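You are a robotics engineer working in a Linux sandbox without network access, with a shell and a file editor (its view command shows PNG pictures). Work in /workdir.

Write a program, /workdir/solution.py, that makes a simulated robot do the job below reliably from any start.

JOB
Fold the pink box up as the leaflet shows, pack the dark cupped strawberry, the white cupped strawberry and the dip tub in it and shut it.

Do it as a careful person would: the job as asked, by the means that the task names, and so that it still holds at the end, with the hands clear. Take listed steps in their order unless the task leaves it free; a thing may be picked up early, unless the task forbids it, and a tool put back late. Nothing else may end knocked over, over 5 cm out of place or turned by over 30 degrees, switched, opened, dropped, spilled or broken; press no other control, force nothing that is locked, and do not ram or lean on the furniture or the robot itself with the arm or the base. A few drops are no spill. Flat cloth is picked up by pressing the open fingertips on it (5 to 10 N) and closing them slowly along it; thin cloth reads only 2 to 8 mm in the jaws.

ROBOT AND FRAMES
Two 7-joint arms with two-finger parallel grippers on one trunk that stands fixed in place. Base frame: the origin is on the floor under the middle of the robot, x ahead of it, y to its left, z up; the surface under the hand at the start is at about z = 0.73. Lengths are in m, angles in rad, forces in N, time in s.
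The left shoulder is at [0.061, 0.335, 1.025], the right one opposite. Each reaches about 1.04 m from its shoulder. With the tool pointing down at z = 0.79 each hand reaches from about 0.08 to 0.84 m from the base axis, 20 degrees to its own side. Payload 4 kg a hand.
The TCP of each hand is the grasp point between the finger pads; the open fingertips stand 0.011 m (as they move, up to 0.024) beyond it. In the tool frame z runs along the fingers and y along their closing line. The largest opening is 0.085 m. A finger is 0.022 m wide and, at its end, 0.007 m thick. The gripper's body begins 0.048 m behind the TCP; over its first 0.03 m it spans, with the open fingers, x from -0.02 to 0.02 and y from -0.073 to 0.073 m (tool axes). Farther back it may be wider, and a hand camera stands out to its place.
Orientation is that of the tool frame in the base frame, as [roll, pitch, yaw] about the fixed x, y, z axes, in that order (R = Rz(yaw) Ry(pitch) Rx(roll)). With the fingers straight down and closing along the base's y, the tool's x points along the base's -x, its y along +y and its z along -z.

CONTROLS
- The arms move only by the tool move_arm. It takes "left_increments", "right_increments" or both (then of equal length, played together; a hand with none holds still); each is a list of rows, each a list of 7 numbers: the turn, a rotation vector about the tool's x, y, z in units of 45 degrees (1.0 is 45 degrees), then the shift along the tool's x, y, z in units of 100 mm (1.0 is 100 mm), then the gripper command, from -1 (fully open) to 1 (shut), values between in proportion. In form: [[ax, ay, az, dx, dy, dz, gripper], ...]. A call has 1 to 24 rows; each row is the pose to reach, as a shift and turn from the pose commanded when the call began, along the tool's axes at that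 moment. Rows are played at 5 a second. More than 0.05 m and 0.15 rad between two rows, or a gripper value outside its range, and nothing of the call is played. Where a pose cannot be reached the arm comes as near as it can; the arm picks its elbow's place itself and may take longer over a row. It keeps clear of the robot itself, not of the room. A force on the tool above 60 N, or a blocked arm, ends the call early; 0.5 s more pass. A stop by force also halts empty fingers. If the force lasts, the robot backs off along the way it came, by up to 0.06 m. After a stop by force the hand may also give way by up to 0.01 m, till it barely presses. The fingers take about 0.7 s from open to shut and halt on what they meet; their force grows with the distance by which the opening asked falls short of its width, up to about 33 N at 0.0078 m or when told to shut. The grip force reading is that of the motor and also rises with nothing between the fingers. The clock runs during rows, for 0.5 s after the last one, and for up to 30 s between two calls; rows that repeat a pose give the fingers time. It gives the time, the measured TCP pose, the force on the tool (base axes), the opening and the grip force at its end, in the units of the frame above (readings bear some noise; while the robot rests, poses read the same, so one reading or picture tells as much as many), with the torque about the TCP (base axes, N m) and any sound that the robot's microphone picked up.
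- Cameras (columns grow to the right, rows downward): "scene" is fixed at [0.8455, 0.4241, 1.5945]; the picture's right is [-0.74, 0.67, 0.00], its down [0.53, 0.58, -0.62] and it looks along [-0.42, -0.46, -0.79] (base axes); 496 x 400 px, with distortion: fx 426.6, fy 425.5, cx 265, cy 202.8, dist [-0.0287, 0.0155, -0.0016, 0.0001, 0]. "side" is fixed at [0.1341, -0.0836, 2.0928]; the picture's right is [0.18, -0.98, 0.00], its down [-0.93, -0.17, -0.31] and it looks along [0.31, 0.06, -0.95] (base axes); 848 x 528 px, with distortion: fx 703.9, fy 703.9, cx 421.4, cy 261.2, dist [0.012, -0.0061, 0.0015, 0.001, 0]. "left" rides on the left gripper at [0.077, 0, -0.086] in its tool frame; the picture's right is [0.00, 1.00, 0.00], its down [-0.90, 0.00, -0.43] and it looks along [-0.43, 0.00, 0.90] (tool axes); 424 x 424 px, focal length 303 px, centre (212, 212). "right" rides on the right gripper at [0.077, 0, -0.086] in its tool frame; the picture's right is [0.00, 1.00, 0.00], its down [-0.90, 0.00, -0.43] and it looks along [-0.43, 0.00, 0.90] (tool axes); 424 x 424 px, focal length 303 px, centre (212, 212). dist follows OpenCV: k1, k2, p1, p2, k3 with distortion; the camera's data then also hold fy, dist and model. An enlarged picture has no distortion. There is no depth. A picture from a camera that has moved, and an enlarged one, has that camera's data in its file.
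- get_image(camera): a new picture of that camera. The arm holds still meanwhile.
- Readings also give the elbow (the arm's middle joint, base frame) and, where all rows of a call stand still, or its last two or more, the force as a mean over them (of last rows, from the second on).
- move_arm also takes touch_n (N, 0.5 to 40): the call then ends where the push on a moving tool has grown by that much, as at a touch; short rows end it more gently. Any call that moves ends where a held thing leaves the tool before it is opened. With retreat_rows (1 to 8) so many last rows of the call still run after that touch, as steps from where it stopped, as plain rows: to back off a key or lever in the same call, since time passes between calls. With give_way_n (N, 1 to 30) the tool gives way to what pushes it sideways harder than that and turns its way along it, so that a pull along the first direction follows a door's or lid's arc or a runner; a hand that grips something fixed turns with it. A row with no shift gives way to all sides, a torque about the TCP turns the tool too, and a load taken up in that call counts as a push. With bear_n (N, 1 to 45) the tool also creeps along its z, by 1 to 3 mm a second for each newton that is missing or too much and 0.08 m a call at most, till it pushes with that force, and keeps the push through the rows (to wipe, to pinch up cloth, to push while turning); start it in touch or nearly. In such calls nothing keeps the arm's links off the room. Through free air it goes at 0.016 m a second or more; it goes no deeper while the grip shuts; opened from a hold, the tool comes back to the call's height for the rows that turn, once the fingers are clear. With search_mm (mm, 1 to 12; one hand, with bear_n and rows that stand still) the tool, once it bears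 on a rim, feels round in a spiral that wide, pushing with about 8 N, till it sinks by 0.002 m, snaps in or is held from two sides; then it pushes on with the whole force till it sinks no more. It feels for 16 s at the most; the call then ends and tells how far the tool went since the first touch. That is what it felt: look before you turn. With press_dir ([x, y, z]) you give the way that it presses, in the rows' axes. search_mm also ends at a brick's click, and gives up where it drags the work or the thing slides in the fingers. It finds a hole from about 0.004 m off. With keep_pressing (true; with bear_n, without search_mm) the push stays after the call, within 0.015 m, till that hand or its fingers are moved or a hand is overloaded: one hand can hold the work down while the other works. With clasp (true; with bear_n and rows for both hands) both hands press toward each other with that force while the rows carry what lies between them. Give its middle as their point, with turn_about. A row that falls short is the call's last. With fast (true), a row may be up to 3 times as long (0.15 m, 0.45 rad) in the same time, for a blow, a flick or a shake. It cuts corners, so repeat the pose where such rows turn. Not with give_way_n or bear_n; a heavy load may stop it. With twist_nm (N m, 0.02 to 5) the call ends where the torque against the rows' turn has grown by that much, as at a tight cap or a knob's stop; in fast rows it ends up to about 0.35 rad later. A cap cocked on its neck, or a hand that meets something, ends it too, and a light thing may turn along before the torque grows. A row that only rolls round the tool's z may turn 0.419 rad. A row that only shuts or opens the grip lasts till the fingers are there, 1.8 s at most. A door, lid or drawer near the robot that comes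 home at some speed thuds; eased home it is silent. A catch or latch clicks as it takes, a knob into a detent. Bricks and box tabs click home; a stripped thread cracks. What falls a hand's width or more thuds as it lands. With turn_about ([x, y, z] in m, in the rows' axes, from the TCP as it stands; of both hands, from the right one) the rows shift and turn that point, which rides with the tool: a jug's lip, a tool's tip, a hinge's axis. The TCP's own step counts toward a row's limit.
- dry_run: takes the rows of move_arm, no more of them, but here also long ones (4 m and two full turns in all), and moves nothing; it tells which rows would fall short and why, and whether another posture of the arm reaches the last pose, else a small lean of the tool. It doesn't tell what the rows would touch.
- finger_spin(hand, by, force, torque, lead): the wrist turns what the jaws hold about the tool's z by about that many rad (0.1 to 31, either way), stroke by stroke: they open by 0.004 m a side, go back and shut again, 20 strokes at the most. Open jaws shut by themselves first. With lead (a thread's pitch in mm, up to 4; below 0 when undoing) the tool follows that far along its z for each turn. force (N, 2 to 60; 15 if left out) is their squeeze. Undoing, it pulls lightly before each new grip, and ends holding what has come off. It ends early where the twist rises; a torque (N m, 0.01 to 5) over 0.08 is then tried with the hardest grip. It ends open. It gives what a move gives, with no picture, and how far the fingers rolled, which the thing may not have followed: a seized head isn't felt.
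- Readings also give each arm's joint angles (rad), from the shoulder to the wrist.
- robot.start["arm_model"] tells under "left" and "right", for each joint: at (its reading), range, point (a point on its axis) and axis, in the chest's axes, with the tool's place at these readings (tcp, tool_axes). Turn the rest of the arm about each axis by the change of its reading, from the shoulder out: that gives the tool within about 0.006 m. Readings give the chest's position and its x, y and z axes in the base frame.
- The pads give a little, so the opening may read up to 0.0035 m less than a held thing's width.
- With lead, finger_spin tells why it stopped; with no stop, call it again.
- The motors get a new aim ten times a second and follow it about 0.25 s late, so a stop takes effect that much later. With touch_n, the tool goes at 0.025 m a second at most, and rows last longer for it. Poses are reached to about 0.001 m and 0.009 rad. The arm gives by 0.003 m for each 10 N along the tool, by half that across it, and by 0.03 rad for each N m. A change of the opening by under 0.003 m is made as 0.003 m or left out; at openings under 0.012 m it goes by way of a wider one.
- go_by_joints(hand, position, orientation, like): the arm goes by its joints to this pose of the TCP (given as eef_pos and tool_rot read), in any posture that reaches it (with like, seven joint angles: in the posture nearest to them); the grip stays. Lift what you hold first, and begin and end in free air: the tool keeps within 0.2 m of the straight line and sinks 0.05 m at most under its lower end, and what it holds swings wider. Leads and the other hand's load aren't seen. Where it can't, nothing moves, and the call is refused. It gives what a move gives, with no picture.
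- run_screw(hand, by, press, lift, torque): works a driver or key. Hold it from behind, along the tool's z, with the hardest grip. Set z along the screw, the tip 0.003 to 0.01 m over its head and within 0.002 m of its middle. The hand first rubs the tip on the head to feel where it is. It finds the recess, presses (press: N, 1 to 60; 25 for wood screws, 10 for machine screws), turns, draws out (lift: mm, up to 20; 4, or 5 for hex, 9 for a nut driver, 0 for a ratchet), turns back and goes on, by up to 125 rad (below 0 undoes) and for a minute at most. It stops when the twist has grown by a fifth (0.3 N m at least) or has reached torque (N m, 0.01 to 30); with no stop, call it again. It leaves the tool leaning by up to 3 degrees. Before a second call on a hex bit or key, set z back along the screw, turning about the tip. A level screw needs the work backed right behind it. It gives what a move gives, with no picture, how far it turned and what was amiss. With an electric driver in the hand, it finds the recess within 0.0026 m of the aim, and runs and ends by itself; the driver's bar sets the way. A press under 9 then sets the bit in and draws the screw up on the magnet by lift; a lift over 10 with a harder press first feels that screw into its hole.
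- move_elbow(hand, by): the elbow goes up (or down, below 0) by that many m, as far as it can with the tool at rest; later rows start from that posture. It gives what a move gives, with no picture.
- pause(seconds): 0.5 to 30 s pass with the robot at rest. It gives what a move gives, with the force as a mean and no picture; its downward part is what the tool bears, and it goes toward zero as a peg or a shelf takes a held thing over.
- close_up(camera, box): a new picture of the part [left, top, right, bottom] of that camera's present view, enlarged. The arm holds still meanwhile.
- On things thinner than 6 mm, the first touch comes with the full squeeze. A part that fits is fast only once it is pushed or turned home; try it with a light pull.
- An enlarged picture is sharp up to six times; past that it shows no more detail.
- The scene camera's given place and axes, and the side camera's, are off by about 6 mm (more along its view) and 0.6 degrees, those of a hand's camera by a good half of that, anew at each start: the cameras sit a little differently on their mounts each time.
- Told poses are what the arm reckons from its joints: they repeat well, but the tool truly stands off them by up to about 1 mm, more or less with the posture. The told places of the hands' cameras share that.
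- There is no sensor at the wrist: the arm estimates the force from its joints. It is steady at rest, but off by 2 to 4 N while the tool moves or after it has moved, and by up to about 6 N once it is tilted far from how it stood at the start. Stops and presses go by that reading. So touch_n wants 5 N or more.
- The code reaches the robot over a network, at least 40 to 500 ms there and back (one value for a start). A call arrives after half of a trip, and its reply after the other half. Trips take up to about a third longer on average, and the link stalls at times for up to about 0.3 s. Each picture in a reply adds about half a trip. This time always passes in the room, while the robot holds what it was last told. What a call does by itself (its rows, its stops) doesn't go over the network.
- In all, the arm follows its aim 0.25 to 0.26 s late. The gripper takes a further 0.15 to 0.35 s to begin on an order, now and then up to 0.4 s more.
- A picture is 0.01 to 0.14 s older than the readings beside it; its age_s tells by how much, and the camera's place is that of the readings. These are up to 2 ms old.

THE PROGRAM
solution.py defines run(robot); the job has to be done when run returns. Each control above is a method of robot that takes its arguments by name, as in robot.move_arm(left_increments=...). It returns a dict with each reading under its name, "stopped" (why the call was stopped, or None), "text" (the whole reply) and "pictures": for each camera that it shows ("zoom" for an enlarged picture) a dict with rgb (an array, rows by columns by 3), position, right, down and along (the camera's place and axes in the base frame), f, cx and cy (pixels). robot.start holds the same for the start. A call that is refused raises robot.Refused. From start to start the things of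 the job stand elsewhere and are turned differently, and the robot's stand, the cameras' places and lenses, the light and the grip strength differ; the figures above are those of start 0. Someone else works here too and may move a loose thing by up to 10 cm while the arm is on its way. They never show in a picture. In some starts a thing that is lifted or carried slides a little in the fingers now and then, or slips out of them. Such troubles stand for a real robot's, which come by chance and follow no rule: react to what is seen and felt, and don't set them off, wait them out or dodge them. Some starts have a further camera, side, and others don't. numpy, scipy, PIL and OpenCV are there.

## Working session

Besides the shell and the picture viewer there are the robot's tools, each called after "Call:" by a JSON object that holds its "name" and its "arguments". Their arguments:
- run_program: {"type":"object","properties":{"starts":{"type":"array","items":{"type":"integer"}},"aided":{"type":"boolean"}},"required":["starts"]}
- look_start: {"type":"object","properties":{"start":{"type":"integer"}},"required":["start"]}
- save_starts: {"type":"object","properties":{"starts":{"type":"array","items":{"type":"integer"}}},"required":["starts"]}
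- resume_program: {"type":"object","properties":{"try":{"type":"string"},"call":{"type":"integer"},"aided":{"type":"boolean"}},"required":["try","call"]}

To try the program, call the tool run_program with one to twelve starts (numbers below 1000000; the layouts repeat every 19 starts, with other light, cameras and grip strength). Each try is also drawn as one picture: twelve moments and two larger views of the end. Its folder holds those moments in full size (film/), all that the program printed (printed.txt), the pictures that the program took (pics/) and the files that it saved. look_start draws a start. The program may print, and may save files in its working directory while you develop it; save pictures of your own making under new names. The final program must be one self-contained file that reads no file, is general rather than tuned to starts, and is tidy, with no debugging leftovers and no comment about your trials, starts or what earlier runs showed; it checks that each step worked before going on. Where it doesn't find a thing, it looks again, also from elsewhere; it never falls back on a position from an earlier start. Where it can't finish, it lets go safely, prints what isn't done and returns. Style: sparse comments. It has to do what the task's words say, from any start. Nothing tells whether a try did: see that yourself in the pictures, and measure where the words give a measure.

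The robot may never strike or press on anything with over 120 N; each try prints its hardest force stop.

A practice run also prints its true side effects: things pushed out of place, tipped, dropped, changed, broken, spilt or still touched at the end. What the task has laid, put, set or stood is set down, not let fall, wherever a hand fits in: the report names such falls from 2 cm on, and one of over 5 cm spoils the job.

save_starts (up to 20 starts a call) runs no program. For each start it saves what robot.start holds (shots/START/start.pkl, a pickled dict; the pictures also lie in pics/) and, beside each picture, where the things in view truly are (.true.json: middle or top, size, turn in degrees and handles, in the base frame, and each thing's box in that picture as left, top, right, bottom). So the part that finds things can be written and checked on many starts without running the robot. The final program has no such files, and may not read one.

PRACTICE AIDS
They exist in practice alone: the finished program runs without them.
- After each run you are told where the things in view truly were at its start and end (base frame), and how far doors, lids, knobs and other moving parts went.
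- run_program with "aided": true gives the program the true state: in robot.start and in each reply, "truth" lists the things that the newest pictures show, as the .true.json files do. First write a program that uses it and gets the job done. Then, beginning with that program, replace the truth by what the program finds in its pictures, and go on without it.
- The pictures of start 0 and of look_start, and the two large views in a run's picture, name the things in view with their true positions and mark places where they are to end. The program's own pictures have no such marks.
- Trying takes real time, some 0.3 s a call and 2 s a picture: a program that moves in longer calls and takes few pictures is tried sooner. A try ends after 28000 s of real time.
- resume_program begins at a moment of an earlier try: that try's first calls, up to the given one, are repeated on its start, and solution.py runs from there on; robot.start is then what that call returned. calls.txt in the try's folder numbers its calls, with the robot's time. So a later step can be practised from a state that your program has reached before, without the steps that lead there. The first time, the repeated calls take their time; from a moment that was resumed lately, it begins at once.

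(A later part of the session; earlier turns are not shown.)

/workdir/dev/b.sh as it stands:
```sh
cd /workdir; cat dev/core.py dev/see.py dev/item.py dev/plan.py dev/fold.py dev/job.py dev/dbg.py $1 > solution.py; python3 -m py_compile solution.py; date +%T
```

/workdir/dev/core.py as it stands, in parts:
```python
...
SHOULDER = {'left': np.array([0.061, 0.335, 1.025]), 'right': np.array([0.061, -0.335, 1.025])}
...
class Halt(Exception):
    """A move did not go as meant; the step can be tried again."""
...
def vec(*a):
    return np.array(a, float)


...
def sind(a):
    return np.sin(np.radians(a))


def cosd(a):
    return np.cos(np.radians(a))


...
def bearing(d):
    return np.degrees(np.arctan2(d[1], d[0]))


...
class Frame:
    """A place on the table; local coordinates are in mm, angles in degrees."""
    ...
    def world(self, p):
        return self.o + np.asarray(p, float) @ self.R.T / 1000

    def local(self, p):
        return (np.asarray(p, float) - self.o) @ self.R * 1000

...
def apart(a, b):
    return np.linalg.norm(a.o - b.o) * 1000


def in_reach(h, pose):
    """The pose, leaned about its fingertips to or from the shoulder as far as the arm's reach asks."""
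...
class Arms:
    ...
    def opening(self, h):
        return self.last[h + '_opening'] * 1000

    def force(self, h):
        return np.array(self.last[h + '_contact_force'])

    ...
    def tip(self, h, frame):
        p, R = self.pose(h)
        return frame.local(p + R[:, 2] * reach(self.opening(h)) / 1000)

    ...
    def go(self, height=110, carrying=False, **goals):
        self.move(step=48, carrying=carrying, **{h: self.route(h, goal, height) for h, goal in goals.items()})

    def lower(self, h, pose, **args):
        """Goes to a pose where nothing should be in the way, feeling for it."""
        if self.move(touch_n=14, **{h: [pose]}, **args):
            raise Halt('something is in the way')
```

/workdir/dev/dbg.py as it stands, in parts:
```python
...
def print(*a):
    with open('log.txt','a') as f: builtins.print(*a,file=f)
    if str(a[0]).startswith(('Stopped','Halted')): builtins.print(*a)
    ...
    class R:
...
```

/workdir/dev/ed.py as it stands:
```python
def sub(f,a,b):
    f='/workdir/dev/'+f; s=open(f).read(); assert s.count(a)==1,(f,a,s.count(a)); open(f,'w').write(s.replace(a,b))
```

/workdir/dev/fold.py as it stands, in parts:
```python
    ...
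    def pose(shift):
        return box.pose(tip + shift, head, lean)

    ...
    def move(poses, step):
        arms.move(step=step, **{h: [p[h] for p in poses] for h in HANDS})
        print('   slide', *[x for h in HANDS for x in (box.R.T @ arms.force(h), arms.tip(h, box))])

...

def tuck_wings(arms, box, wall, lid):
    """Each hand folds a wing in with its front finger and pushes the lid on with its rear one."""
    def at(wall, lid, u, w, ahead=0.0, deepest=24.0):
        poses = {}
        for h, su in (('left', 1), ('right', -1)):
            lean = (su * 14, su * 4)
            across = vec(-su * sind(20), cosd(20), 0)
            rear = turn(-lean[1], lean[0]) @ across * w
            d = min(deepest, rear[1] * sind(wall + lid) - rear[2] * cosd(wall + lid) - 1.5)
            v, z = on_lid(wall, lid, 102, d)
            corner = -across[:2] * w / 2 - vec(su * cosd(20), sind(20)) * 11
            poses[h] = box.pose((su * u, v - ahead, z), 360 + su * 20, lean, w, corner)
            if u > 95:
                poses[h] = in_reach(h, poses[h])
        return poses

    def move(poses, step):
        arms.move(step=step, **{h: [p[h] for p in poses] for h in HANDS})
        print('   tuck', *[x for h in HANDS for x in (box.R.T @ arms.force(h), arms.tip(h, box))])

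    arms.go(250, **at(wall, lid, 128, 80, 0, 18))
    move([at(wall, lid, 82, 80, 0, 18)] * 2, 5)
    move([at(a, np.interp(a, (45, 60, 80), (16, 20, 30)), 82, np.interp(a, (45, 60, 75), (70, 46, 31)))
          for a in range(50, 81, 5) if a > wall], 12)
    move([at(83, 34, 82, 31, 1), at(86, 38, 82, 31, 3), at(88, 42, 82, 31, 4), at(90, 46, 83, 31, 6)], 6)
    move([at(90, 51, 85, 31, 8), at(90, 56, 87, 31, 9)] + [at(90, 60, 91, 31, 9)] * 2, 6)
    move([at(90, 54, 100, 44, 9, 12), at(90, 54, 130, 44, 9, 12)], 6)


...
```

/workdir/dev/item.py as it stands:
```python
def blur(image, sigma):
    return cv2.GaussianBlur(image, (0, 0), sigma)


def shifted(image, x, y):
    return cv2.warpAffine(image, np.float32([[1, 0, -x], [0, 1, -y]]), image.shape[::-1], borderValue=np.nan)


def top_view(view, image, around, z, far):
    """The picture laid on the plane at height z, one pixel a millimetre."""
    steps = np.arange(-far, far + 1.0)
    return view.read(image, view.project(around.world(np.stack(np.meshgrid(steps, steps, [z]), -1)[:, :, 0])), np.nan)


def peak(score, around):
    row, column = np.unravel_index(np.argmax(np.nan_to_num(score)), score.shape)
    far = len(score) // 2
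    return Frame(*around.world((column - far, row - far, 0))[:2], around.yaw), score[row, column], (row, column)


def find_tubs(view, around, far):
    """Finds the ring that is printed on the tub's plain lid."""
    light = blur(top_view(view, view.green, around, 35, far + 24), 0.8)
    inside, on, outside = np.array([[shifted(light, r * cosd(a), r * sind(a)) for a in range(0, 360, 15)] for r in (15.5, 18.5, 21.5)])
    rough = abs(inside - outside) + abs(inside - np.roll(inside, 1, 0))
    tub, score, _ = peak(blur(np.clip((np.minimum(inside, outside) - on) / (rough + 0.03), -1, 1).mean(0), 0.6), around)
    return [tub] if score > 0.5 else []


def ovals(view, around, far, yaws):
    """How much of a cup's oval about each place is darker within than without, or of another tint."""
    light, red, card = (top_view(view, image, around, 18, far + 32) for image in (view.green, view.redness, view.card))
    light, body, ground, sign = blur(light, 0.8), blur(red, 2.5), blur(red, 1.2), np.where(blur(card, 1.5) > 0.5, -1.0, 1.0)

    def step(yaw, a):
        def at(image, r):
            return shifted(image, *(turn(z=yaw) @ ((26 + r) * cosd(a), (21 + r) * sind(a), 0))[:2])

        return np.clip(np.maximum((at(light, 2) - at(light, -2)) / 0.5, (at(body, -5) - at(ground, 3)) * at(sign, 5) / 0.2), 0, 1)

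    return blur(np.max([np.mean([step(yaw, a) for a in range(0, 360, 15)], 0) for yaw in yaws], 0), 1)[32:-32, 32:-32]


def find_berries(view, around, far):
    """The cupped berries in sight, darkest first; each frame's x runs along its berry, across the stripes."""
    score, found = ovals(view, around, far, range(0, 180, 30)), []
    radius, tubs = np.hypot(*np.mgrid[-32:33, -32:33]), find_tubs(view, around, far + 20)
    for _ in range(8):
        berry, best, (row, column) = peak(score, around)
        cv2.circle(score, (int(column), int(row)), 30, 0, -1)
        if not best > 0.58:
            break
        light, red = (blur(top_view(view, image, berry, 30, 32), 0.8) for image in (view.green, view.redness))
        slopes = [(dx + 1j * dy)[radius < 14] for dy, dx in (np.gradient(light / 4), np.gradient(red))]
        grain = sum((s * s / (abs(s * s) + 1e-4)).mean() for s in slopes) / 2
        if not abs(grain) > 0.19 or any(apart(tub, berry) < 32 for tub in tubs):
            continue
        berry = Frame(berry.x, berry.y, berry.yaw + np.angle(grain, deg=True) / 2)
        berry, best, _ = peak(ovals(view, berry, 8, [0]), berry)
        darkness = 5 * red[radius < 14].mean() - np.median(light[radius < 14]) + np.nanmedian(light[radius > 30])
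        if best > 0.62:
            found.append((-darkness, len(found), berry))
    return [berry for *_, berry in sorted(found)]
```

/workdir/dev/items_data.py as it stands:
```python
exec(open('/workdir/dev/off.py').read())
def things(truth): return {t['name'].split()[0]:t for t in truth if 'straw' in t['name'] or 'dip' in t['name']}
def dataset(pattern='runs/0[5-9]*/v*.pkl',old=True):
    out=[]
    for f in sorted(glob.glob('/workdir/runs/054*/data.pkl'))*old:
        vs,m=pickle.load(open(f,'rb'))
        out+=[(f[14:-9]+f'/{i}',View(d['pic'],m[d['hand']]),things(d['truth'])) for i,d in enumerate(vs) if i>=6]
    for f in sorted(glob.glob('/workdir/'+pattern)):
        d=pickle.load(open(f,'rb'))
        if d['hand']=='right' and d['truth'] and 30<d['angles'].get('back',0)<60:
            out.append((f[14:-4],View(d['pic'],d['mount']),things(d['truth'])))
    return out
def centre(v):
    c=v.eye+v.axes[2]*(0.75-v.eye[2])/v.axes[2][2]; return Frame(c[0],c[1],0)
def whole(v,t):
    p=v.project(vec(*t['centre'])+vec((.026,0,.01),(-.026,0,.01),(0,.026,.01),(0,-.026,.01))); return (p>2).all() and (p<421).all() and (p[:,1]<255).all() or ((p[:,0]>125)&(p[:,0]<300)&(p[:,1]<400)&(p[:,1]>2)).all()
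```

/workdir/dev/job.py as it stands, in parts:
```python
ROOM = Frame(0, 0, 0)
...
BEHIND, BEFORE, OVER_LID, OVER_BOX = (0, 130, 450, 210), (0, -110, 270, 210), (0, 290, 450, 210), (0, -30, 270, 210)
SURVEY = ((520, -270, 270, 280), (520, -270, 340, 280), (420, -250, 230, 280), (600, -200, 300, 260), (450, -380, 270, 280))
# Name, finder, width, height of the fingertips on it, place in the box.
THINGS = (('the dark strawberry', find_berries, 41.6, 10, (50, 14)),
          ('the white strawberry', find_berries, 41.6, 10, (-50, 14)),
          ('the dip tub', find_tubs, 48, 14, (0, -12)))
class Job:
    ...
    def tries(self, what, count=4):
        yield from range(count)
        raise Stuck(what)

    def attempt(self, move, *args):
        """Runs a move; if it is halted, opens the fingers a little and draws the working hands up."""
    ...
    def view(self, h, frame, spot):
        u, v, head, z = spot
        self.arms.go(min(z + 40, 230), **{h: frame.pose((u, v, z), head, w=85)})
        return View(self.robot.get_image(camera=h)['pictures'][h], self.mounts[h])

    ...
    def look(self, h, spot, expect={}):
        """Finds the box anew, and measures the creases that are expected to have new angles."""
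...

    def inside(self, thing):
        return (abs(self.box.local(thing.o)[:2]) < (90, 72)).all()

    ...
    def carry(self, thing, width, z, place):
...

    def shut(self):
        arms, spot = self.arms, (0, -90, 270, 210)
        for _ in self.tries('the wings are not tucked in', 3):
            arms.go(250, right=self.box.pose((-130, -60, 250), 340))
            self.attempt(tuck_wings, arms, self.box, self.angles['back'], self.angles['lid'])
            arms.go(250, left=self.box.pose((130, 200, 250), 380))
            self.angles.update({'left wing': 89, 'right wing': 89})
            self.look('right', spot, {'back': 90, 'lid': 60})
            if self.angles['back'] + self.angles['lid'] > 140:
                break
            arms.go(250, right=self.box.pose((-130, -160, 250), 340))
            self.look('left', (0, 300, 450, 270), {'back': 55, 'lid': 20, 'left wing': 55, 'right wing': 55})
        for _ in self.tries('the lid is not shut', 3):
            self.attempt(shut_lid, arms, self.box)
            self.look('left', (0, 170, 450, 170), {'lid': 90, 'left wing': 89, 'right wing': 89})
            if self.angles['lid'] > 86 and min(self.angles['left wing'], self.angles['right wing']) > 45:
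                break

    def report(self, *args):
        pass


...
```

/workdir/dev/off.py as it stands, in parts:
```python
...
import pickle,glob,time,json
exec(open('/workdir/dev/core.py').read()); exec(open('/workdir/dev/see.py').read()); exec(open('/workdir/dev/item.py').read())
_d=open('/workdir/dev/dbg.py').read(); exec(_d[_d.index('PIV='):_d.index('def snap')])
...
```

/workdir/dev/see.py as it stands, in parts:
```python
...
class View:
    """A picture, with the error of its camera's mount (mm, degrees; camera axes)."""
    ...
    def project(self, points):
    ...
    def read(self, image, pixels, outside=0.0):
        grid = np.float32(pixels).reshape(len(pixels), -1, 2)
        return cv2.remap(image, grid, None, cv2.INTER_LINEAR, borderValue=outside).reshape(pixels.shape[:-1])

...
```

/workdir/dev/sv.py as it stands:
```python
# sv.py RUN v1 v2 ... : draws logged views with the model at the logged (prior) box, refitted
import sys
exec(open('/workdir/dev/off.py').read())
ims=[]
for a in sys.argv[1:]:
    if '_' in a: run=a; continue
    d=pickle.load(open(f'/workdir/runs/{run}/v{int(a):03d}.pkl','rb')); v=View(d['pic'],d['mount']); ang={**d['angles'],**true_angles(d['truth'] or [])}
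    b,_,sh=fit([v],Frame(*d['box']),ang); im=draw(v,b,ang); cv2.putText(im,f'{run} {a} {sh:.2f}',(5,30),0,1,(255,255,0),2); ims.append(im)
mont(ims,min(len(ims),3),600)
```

```bash
cd /workdir; python3 - <<'E'
exec(open('/workdir/dev/ed.py').read())
s=open('/workdir/dev/item.py').read(); a=s.index('def find_tubs'); b=s.index('def ovals')
s=s[:a]+'''def find_tubs(view, around, far):
    """Finds the tub's pale lid by its edge and the red ring that is printed on it."""
    def rings(image, radii):
        top = blur(top_view(view, image, around, 35, far + 28), 0.8)
        return np.array([[shifted(top, r * cosd(a), r * sind(a)) for a in range(0, 360, 15)] for r in radii])

    def stands_out(step, inside, outside, grain):
        return np.clip(step / (abs(inside - outside) + abs(inside - np.roll(inside, 1, 0)) + grain), -1, 1).mean(0)

    inside, on, outside, beyond = rings(view.green, (15.5, 18.5, 21.5, 27))
    score = 0.35 * stands_out((inside + outside) / 2 - on, inside, outside, 0.01) + 0.3 * stands_out(outside - beyond, inside, outside, 0.05)
    inside, on, outside = rings(view.redness, (15.5, 18.5, 21.5))
    tub, best, _ = peak(blur(score + 0.35 * stands_out(on - np.maximum(inside, outside), inside, outside, 0.008), 0.6), around)
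    return [tub] if best > 0.34 else []


'''+s[b:]
open('/workdir/dev/item.py','w').write(s)
E
cat > /tmp/g.py <<'E'
exec(open('/workdir/dev/items_data.py').read())
src=open('/workdir/dev/item.py').read().replace("        if not abs(grain) > 0.19","        b0=best\n        if not abs(grain) > 0.12").replace("if not abs(grain) > 0.19","if not abs(grain) > 0.12").replace("        if best > 0.62:","        C.append((berry,b0,abs(grain),best,darkness,red[radius<14].mean(),np.median(light[radius < 14]) - np.nanmedian(light[radius > 30]), np.percentile(light[radius<14],20)-np.percentile(light[radius<14],90)))\n        if best > 0.62:").replace("> 0.12 > 0.19","> 0.12").replace("best > 0.58","best > 0.5")
src=src.replace("if not abs(grain) > 0.12 or","if not abs(grain) > 0.12 or"); exec(src)
D=dataset(); R=[];miss=[]
for name,v,T in D:
    C=[]; find_berries(v,centre(v),200); got=set()
    for c in C:
        k=[n for n,t in T.items() if np.linalg.norm(c[0].o[:2]-t['centre'][:2])<0.009]
        inbox=v.read(v.card,v.project(c[0].world([(40,0,0),(-40,0,0),(0,36,0),(0,-36,0)]))).mean()>.4
        R.append((name,k[0] if k else 'none',inbox,v.eye[2]-.73,*c[1:])); got|=set(k)
    miss+=[(name,n) for n,t in T.items() if n!='dip' and n not in got and whole(v,t)]
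pickle.dump(R,open('/tmp/R.pkl','wb')); print(miss)
for k in ('dark','white','dip','none'):
  for ib in (0,1):
    A=np.array([r[4:] for r in R if r[1]==k and r[2]==ib])
    if len(A): print(k,ib,len(A)); print(np.nanpercentile(A,(0,5,50,95,100),0).T[[1,2,3,5,6]].round(2).tolist())
E
time python3 /tmp/g.py 2>&1 | grep -v Warn
```

```text
[('054_start103/12', 'dark'), ('055_start0/v046', 'dark'), ('055_start0/v049', 'dark'), ('055_start0/v049', 'white'), ('056_start13/v051', 'dark'), ('056_start13/v051', 'white'), ('056_start3/v045', 'dark'), ('056_start3/v048', 'dark'), ('056_start3/v048', 'white'), ('056_start3/v051', 'dark'), ('056_start3/v051', 'white'), ('059_start21/v046', 'white'), ('059_start21/v050', 'white'), ('059_start21/v053', 'dark'), ('059_start21/v053', 'white'), ('059_start24/v041', 'dark'), ('059_start24/v044', 'dark'), ('059_start24/v044', 'white'), ('059_start24/v047', 'dark'), ('059_start24/v047', 'white'), ('059_start28/v042', 'dark'), ('059_start28/v045', 'dark'), ('059_start28/v045', 'white'), ('059_start28/v049', 'dark'), ('059_start28/v049', 'white')]
dark 0 73
[[0.22, 0.27, 0.38, 0.51, 0.56], [0.73, 0.79, 0.9, 0.96, 0.98], [1.04, 1.44, 1.78, 2.28, 2.42], [-0.88, -0.77, -0.5, -0.26, 0.12], [-0.84, -0.72, -0.55, -0.42, -0.39]]
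dark 1 26
[[0.35, 0.36, 0.43, 0.5, 0.51], [0.64, 0.65, 0.71, 0.76, 0.77], [1.3, 1.42, 1.6, 2.03, 2.03], [-0.62, -0.58, -0.18, 0.04, 0.06], [-0.85, -0.77, -0.58, -0.53, -0.5]]
white 0 101
[[0.26, 0.34, 0.47, 0.58, 0.61], [0.67, 0.69, 0.77, 0.88, 0.92], [0.7, 0.77, 1.09, 1.51, 1.63], [-0.53, -0.37, -0.12, 0.16, 0.23], [-0.83, -0.68, -0.37, -0.25, -0.2]]
white 1 20
[[0.26, 0.26, 0.44, 0.51, 0.55], [0.64, 0.66, 0.8, 0.82, 0.84], [0.17, 0.25, 0.43, 0.69, 0.83], [0.4, 0.4, 0.53, 0.65, 0.67], [-0.49, -0.47, -0.34, -0.27, -0.26]]
none 0 291
[[0.12, 0.13, 0.18, 0.28, 0.52], [0.32, 0.33, 0.49, 0.61, 0.68], [-0.73, 0.22, 1.29, 2.92, 3.46], [-1.53, -1.2, -0.68, 0.09, 1.48], [-1.92, -1.24, -0.52, -0.1, -0.03]]
none 1 93
[[0.12, 0.13, 0.25, 0.43, 0.5], [0.33, 0.42, 0.51, 0.63, 0.71], [0.16, 0.66, 2.24, 3.19, 3.4], [-1.18, -1.03, -0.43, 0.09, 1.18], [-1.73, -1.51, -0.75, -0.14, -0.04]]
real	2m18.299s
user	2m48.485s
sys	0m42.534s
```

```bash
cd /workdir; python3 - <<'E'
import pickle,numpy as np
R=pickle.load(open('/tmp/R.pkl','rb'))
exec(open('/workdir/dev/items_data.py').read())
src=open('/workdir/dev/item.py').read().replace("        if best > 0.62:","        C.append((berry,abs(grain),best))\n        if best > 0.62:").replace("best > 0.58","best > 0.4").replace("> 0.19","> 0.1"); exec(src)
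out=[]
for f in sorted(glob.glob('/workdir/runs/05[5-9]*/v*.pkl')):
    d=pickle.load(open(f,'rb'))
    if d['hand']=='right' and 30<d['angles'].get('back',0)<60:
        v=View(d['pic'],d['mount']); b=Frame(*d['box']); e=b.local(v.eye)
        if abs(e[0])<15 and abs(e[1]+107)<15:
            C=[]; find_berries(v,b,76); T=things(d['truth'])
            for c in C:
                k=[n for n,t in T.items() if np.linalg.norm(c[0].o[:2]-t['centre'][:2])<0.009]; p=b.local(c[0].o)
                if abs(p[0])<72 and abs(p[1])<55: out.append((k[0] if k else 'none',round(float(c[1]),2),round(float(c[2]),2)))
print(sorted(out,key=lambda x:(x[0],x[2])))
E
```

```text
[('dark', 0.37, 0.66), ('dark', 0.44, 0.68), ('dark', 0.42, 0.69), ('dark', 0.4, 0.7), ('dark', 0.44, 0.71), ('dark', 0.35, 0.71), ('dark', 0.44, 0.72), ('dark', 0.34, 0.72), ('dark', 0.37, 0.73), ('dark', 0.37, 0.74), ('dark', 0.37, 0.74), ('dark', 0.47, 0.75), ('dark', 0.47, 0.76), ('dark', 0.44, 0.76), ('dark', 0.46, 0.79), ('dark', 0.41, 0.79), ('dark', 0.44, 0.79), ('none', 0.16, 0.45), ('none', 0.13, 0.49), ('white', 0.37, 0.77), ('white', 0.5, 0.78), ('white', 0.51, 0.79), ('white', 0.37, 0.79), ('white', 0.45, 0.81), ('white', 0.43, 0.81), ('white', 0.44, 0.81), ('white', 0.46, 0.82), ('white', 0.44, 0.83), ('white', 0.48, 0.83), ('white', 0.39, 0.83), ('white', 0.46, 0.84), ('white', 0.55, 0.84)]
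```

```bash
cd /workdir; python3 - <<'E'
exec(open('/workdir/dev/ed.py').read())
sub('item.py',"def find_berries(view, around, far):","def find_berries(view, around, far, least=0.63):")
sub('item.py',"if not best > 0.58:","if not best > least - 0.07:")
sub('item.py',"if best > 0.62:","if best > least:")
sub('job.py',"SURVEY = ((520, -270, 270, 280), (520, -270, 340, 280), (420, -250, 230, 280), (600, -200, 300, 260), (450, -380, 270, 280))",
 "SURVEY = ((500, -330, 270, 310), (570, -270, 340, 290), (400, -330, 250, 290), (620, -290, 290, 270), (440, -120, 310, 300))")
s=open('/workdir/dev/job.py').read(); a=s.index('    def inside('); b=s.index('    def shut(')
s=s[:a]+'''    def inside(self, thing, margin=0):
        return (abs(self.box.local(thing.o)[:2]) < vec(95, 80) - margin).all()

    def contents(self):
        view = self.look('right', OVER_BOX)
        found = {find_berries: find_berries(view, self.box, 76, 0.55), find_tubs: find_tubs(view, self.box, 76)}
        return {finder: [t for t in things if self.inside(t, 20)] for finder, things in found.items()}

    def hover(self, finder, count):
        """Brings the open hand over the first of count things, looking again till it lies where it was seen."""
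        for n, spot in enumerate(SURVEY):
            found = [t for t in finder(self.view('right', ROOM, spot), Frame(spot[0] / 1000, spot[1] / 1000 + 0.06, 0), 230) if not self.inside(t)]
            for _ in range(3 * (len(found) >= count or n > 2)):
                if not found:
                    break
                thing = found[0]
                middle = bearing(thing.o - SHOULDER['right']) - 55
                yaw = middle + (0, 40, -40)[n % 3] if finder is find_tubs else (thing.yaw - middle + 90) % 180 - 90 + middle
                thing = Frame(thing.x, thing.y, yaw)
                found = sorted(finder(self.view('right', thing, (-25, 0, 0, 90)), thing, 45), key=lambda t: apart(t, thing))
                self.report('item', found, thing)
                if found and apart(found[0], thing) < 10:
                    twist = 0 if finder is find_tubs else (found[0].yaw - thing.yaw + 90) % 180 - 90
                    return Frame(found[0].x, found[0].y, thing.yaw + twist)

    def free_place(self, wanted, taken):
        """The place in the box nearest to the wanted one where thing and fingers have room."""
        places = np.mgrid[-56:57:2, -24:27:2].reshape(2, -1).T
        room = np.min([np.ones(len(places))] + [np.hypot(*((places - self.box.local(t.o)[:2]) / (53, 65)).T) for t in taken], 0)
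        return Frame(*self.box.world((*places[np.argmax(room - np.hypot(*(places - wanted).T) / 1000)], 0))[:2], self.box.yaw)

    def pack(self):
        contents = self.contents()
        for i, (name, finder, width, z, wanted) in enumerate(THINGS):
            packed, left = (sum(t[1] is finder for t in part) for part in (THINGS[:i], THINGS[i:]))
            for _ in self.tries(name + ' is not in the box'):
                thing = self.hover(finder, left)
                if thing:
                    self.attempt(carry, self.arms, thing, self.free_place(wanted, sum(contents.values(), [])), width, z)
                contents = self.contents()
                self.report('packed', [self.box.local(t.o)[:2] for t in sum(contents.values(), [])])
                if len(contents[finder]) > packed:
                    break

'''+s[b:]
open('/workdir/dev/job.py','w').write(s)
sub('fold.py','''def tuck_wings(''','''def carry(arms, source, goal, width, z):
    """Takes a thing at height z and sets it down at goal, or back where it stood if goal is taken."""
    def at(frame, height, w=width - 6):
        return (*in_reach('right', frame.pose((0, 0, height), 0, w=width))[:2], w)

    arms.move(right=[at(source, 60, width + 16)] * 2)
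    arms.lower('right', at(source, z, width + 16))
    arms.move(right=[at(source, z)])
    if abs(arms.opening('right') - width) > 4:
        raise Halt('the grip does not fit')
    for frame in (goal, source):
        arms.go(z + 66, carrying=True, right=at(frame, z + 60))
        if not arms.move(touch_n=12, carrying=True, right=[at(frame, z + 15)]) or arms.tip('right', frame)[2] < z + 25:
            break
    arms.move(touch_n=6, carrying=True, right=[at(frame, z - 2)])
    print('   set', arms.tip('right', frame), arms.opening('right'), arms.force('right'))
    p, R, _ = arms.aim['right']
    arms.move(right=[(p, R, width + 12)])
    arms.move(step=15, right=[(p + (0, 0, 0.07), R, width + 12)])


def tuck_wings(''')
E
sh dev/b.sh
```

```text
04:18:52
```

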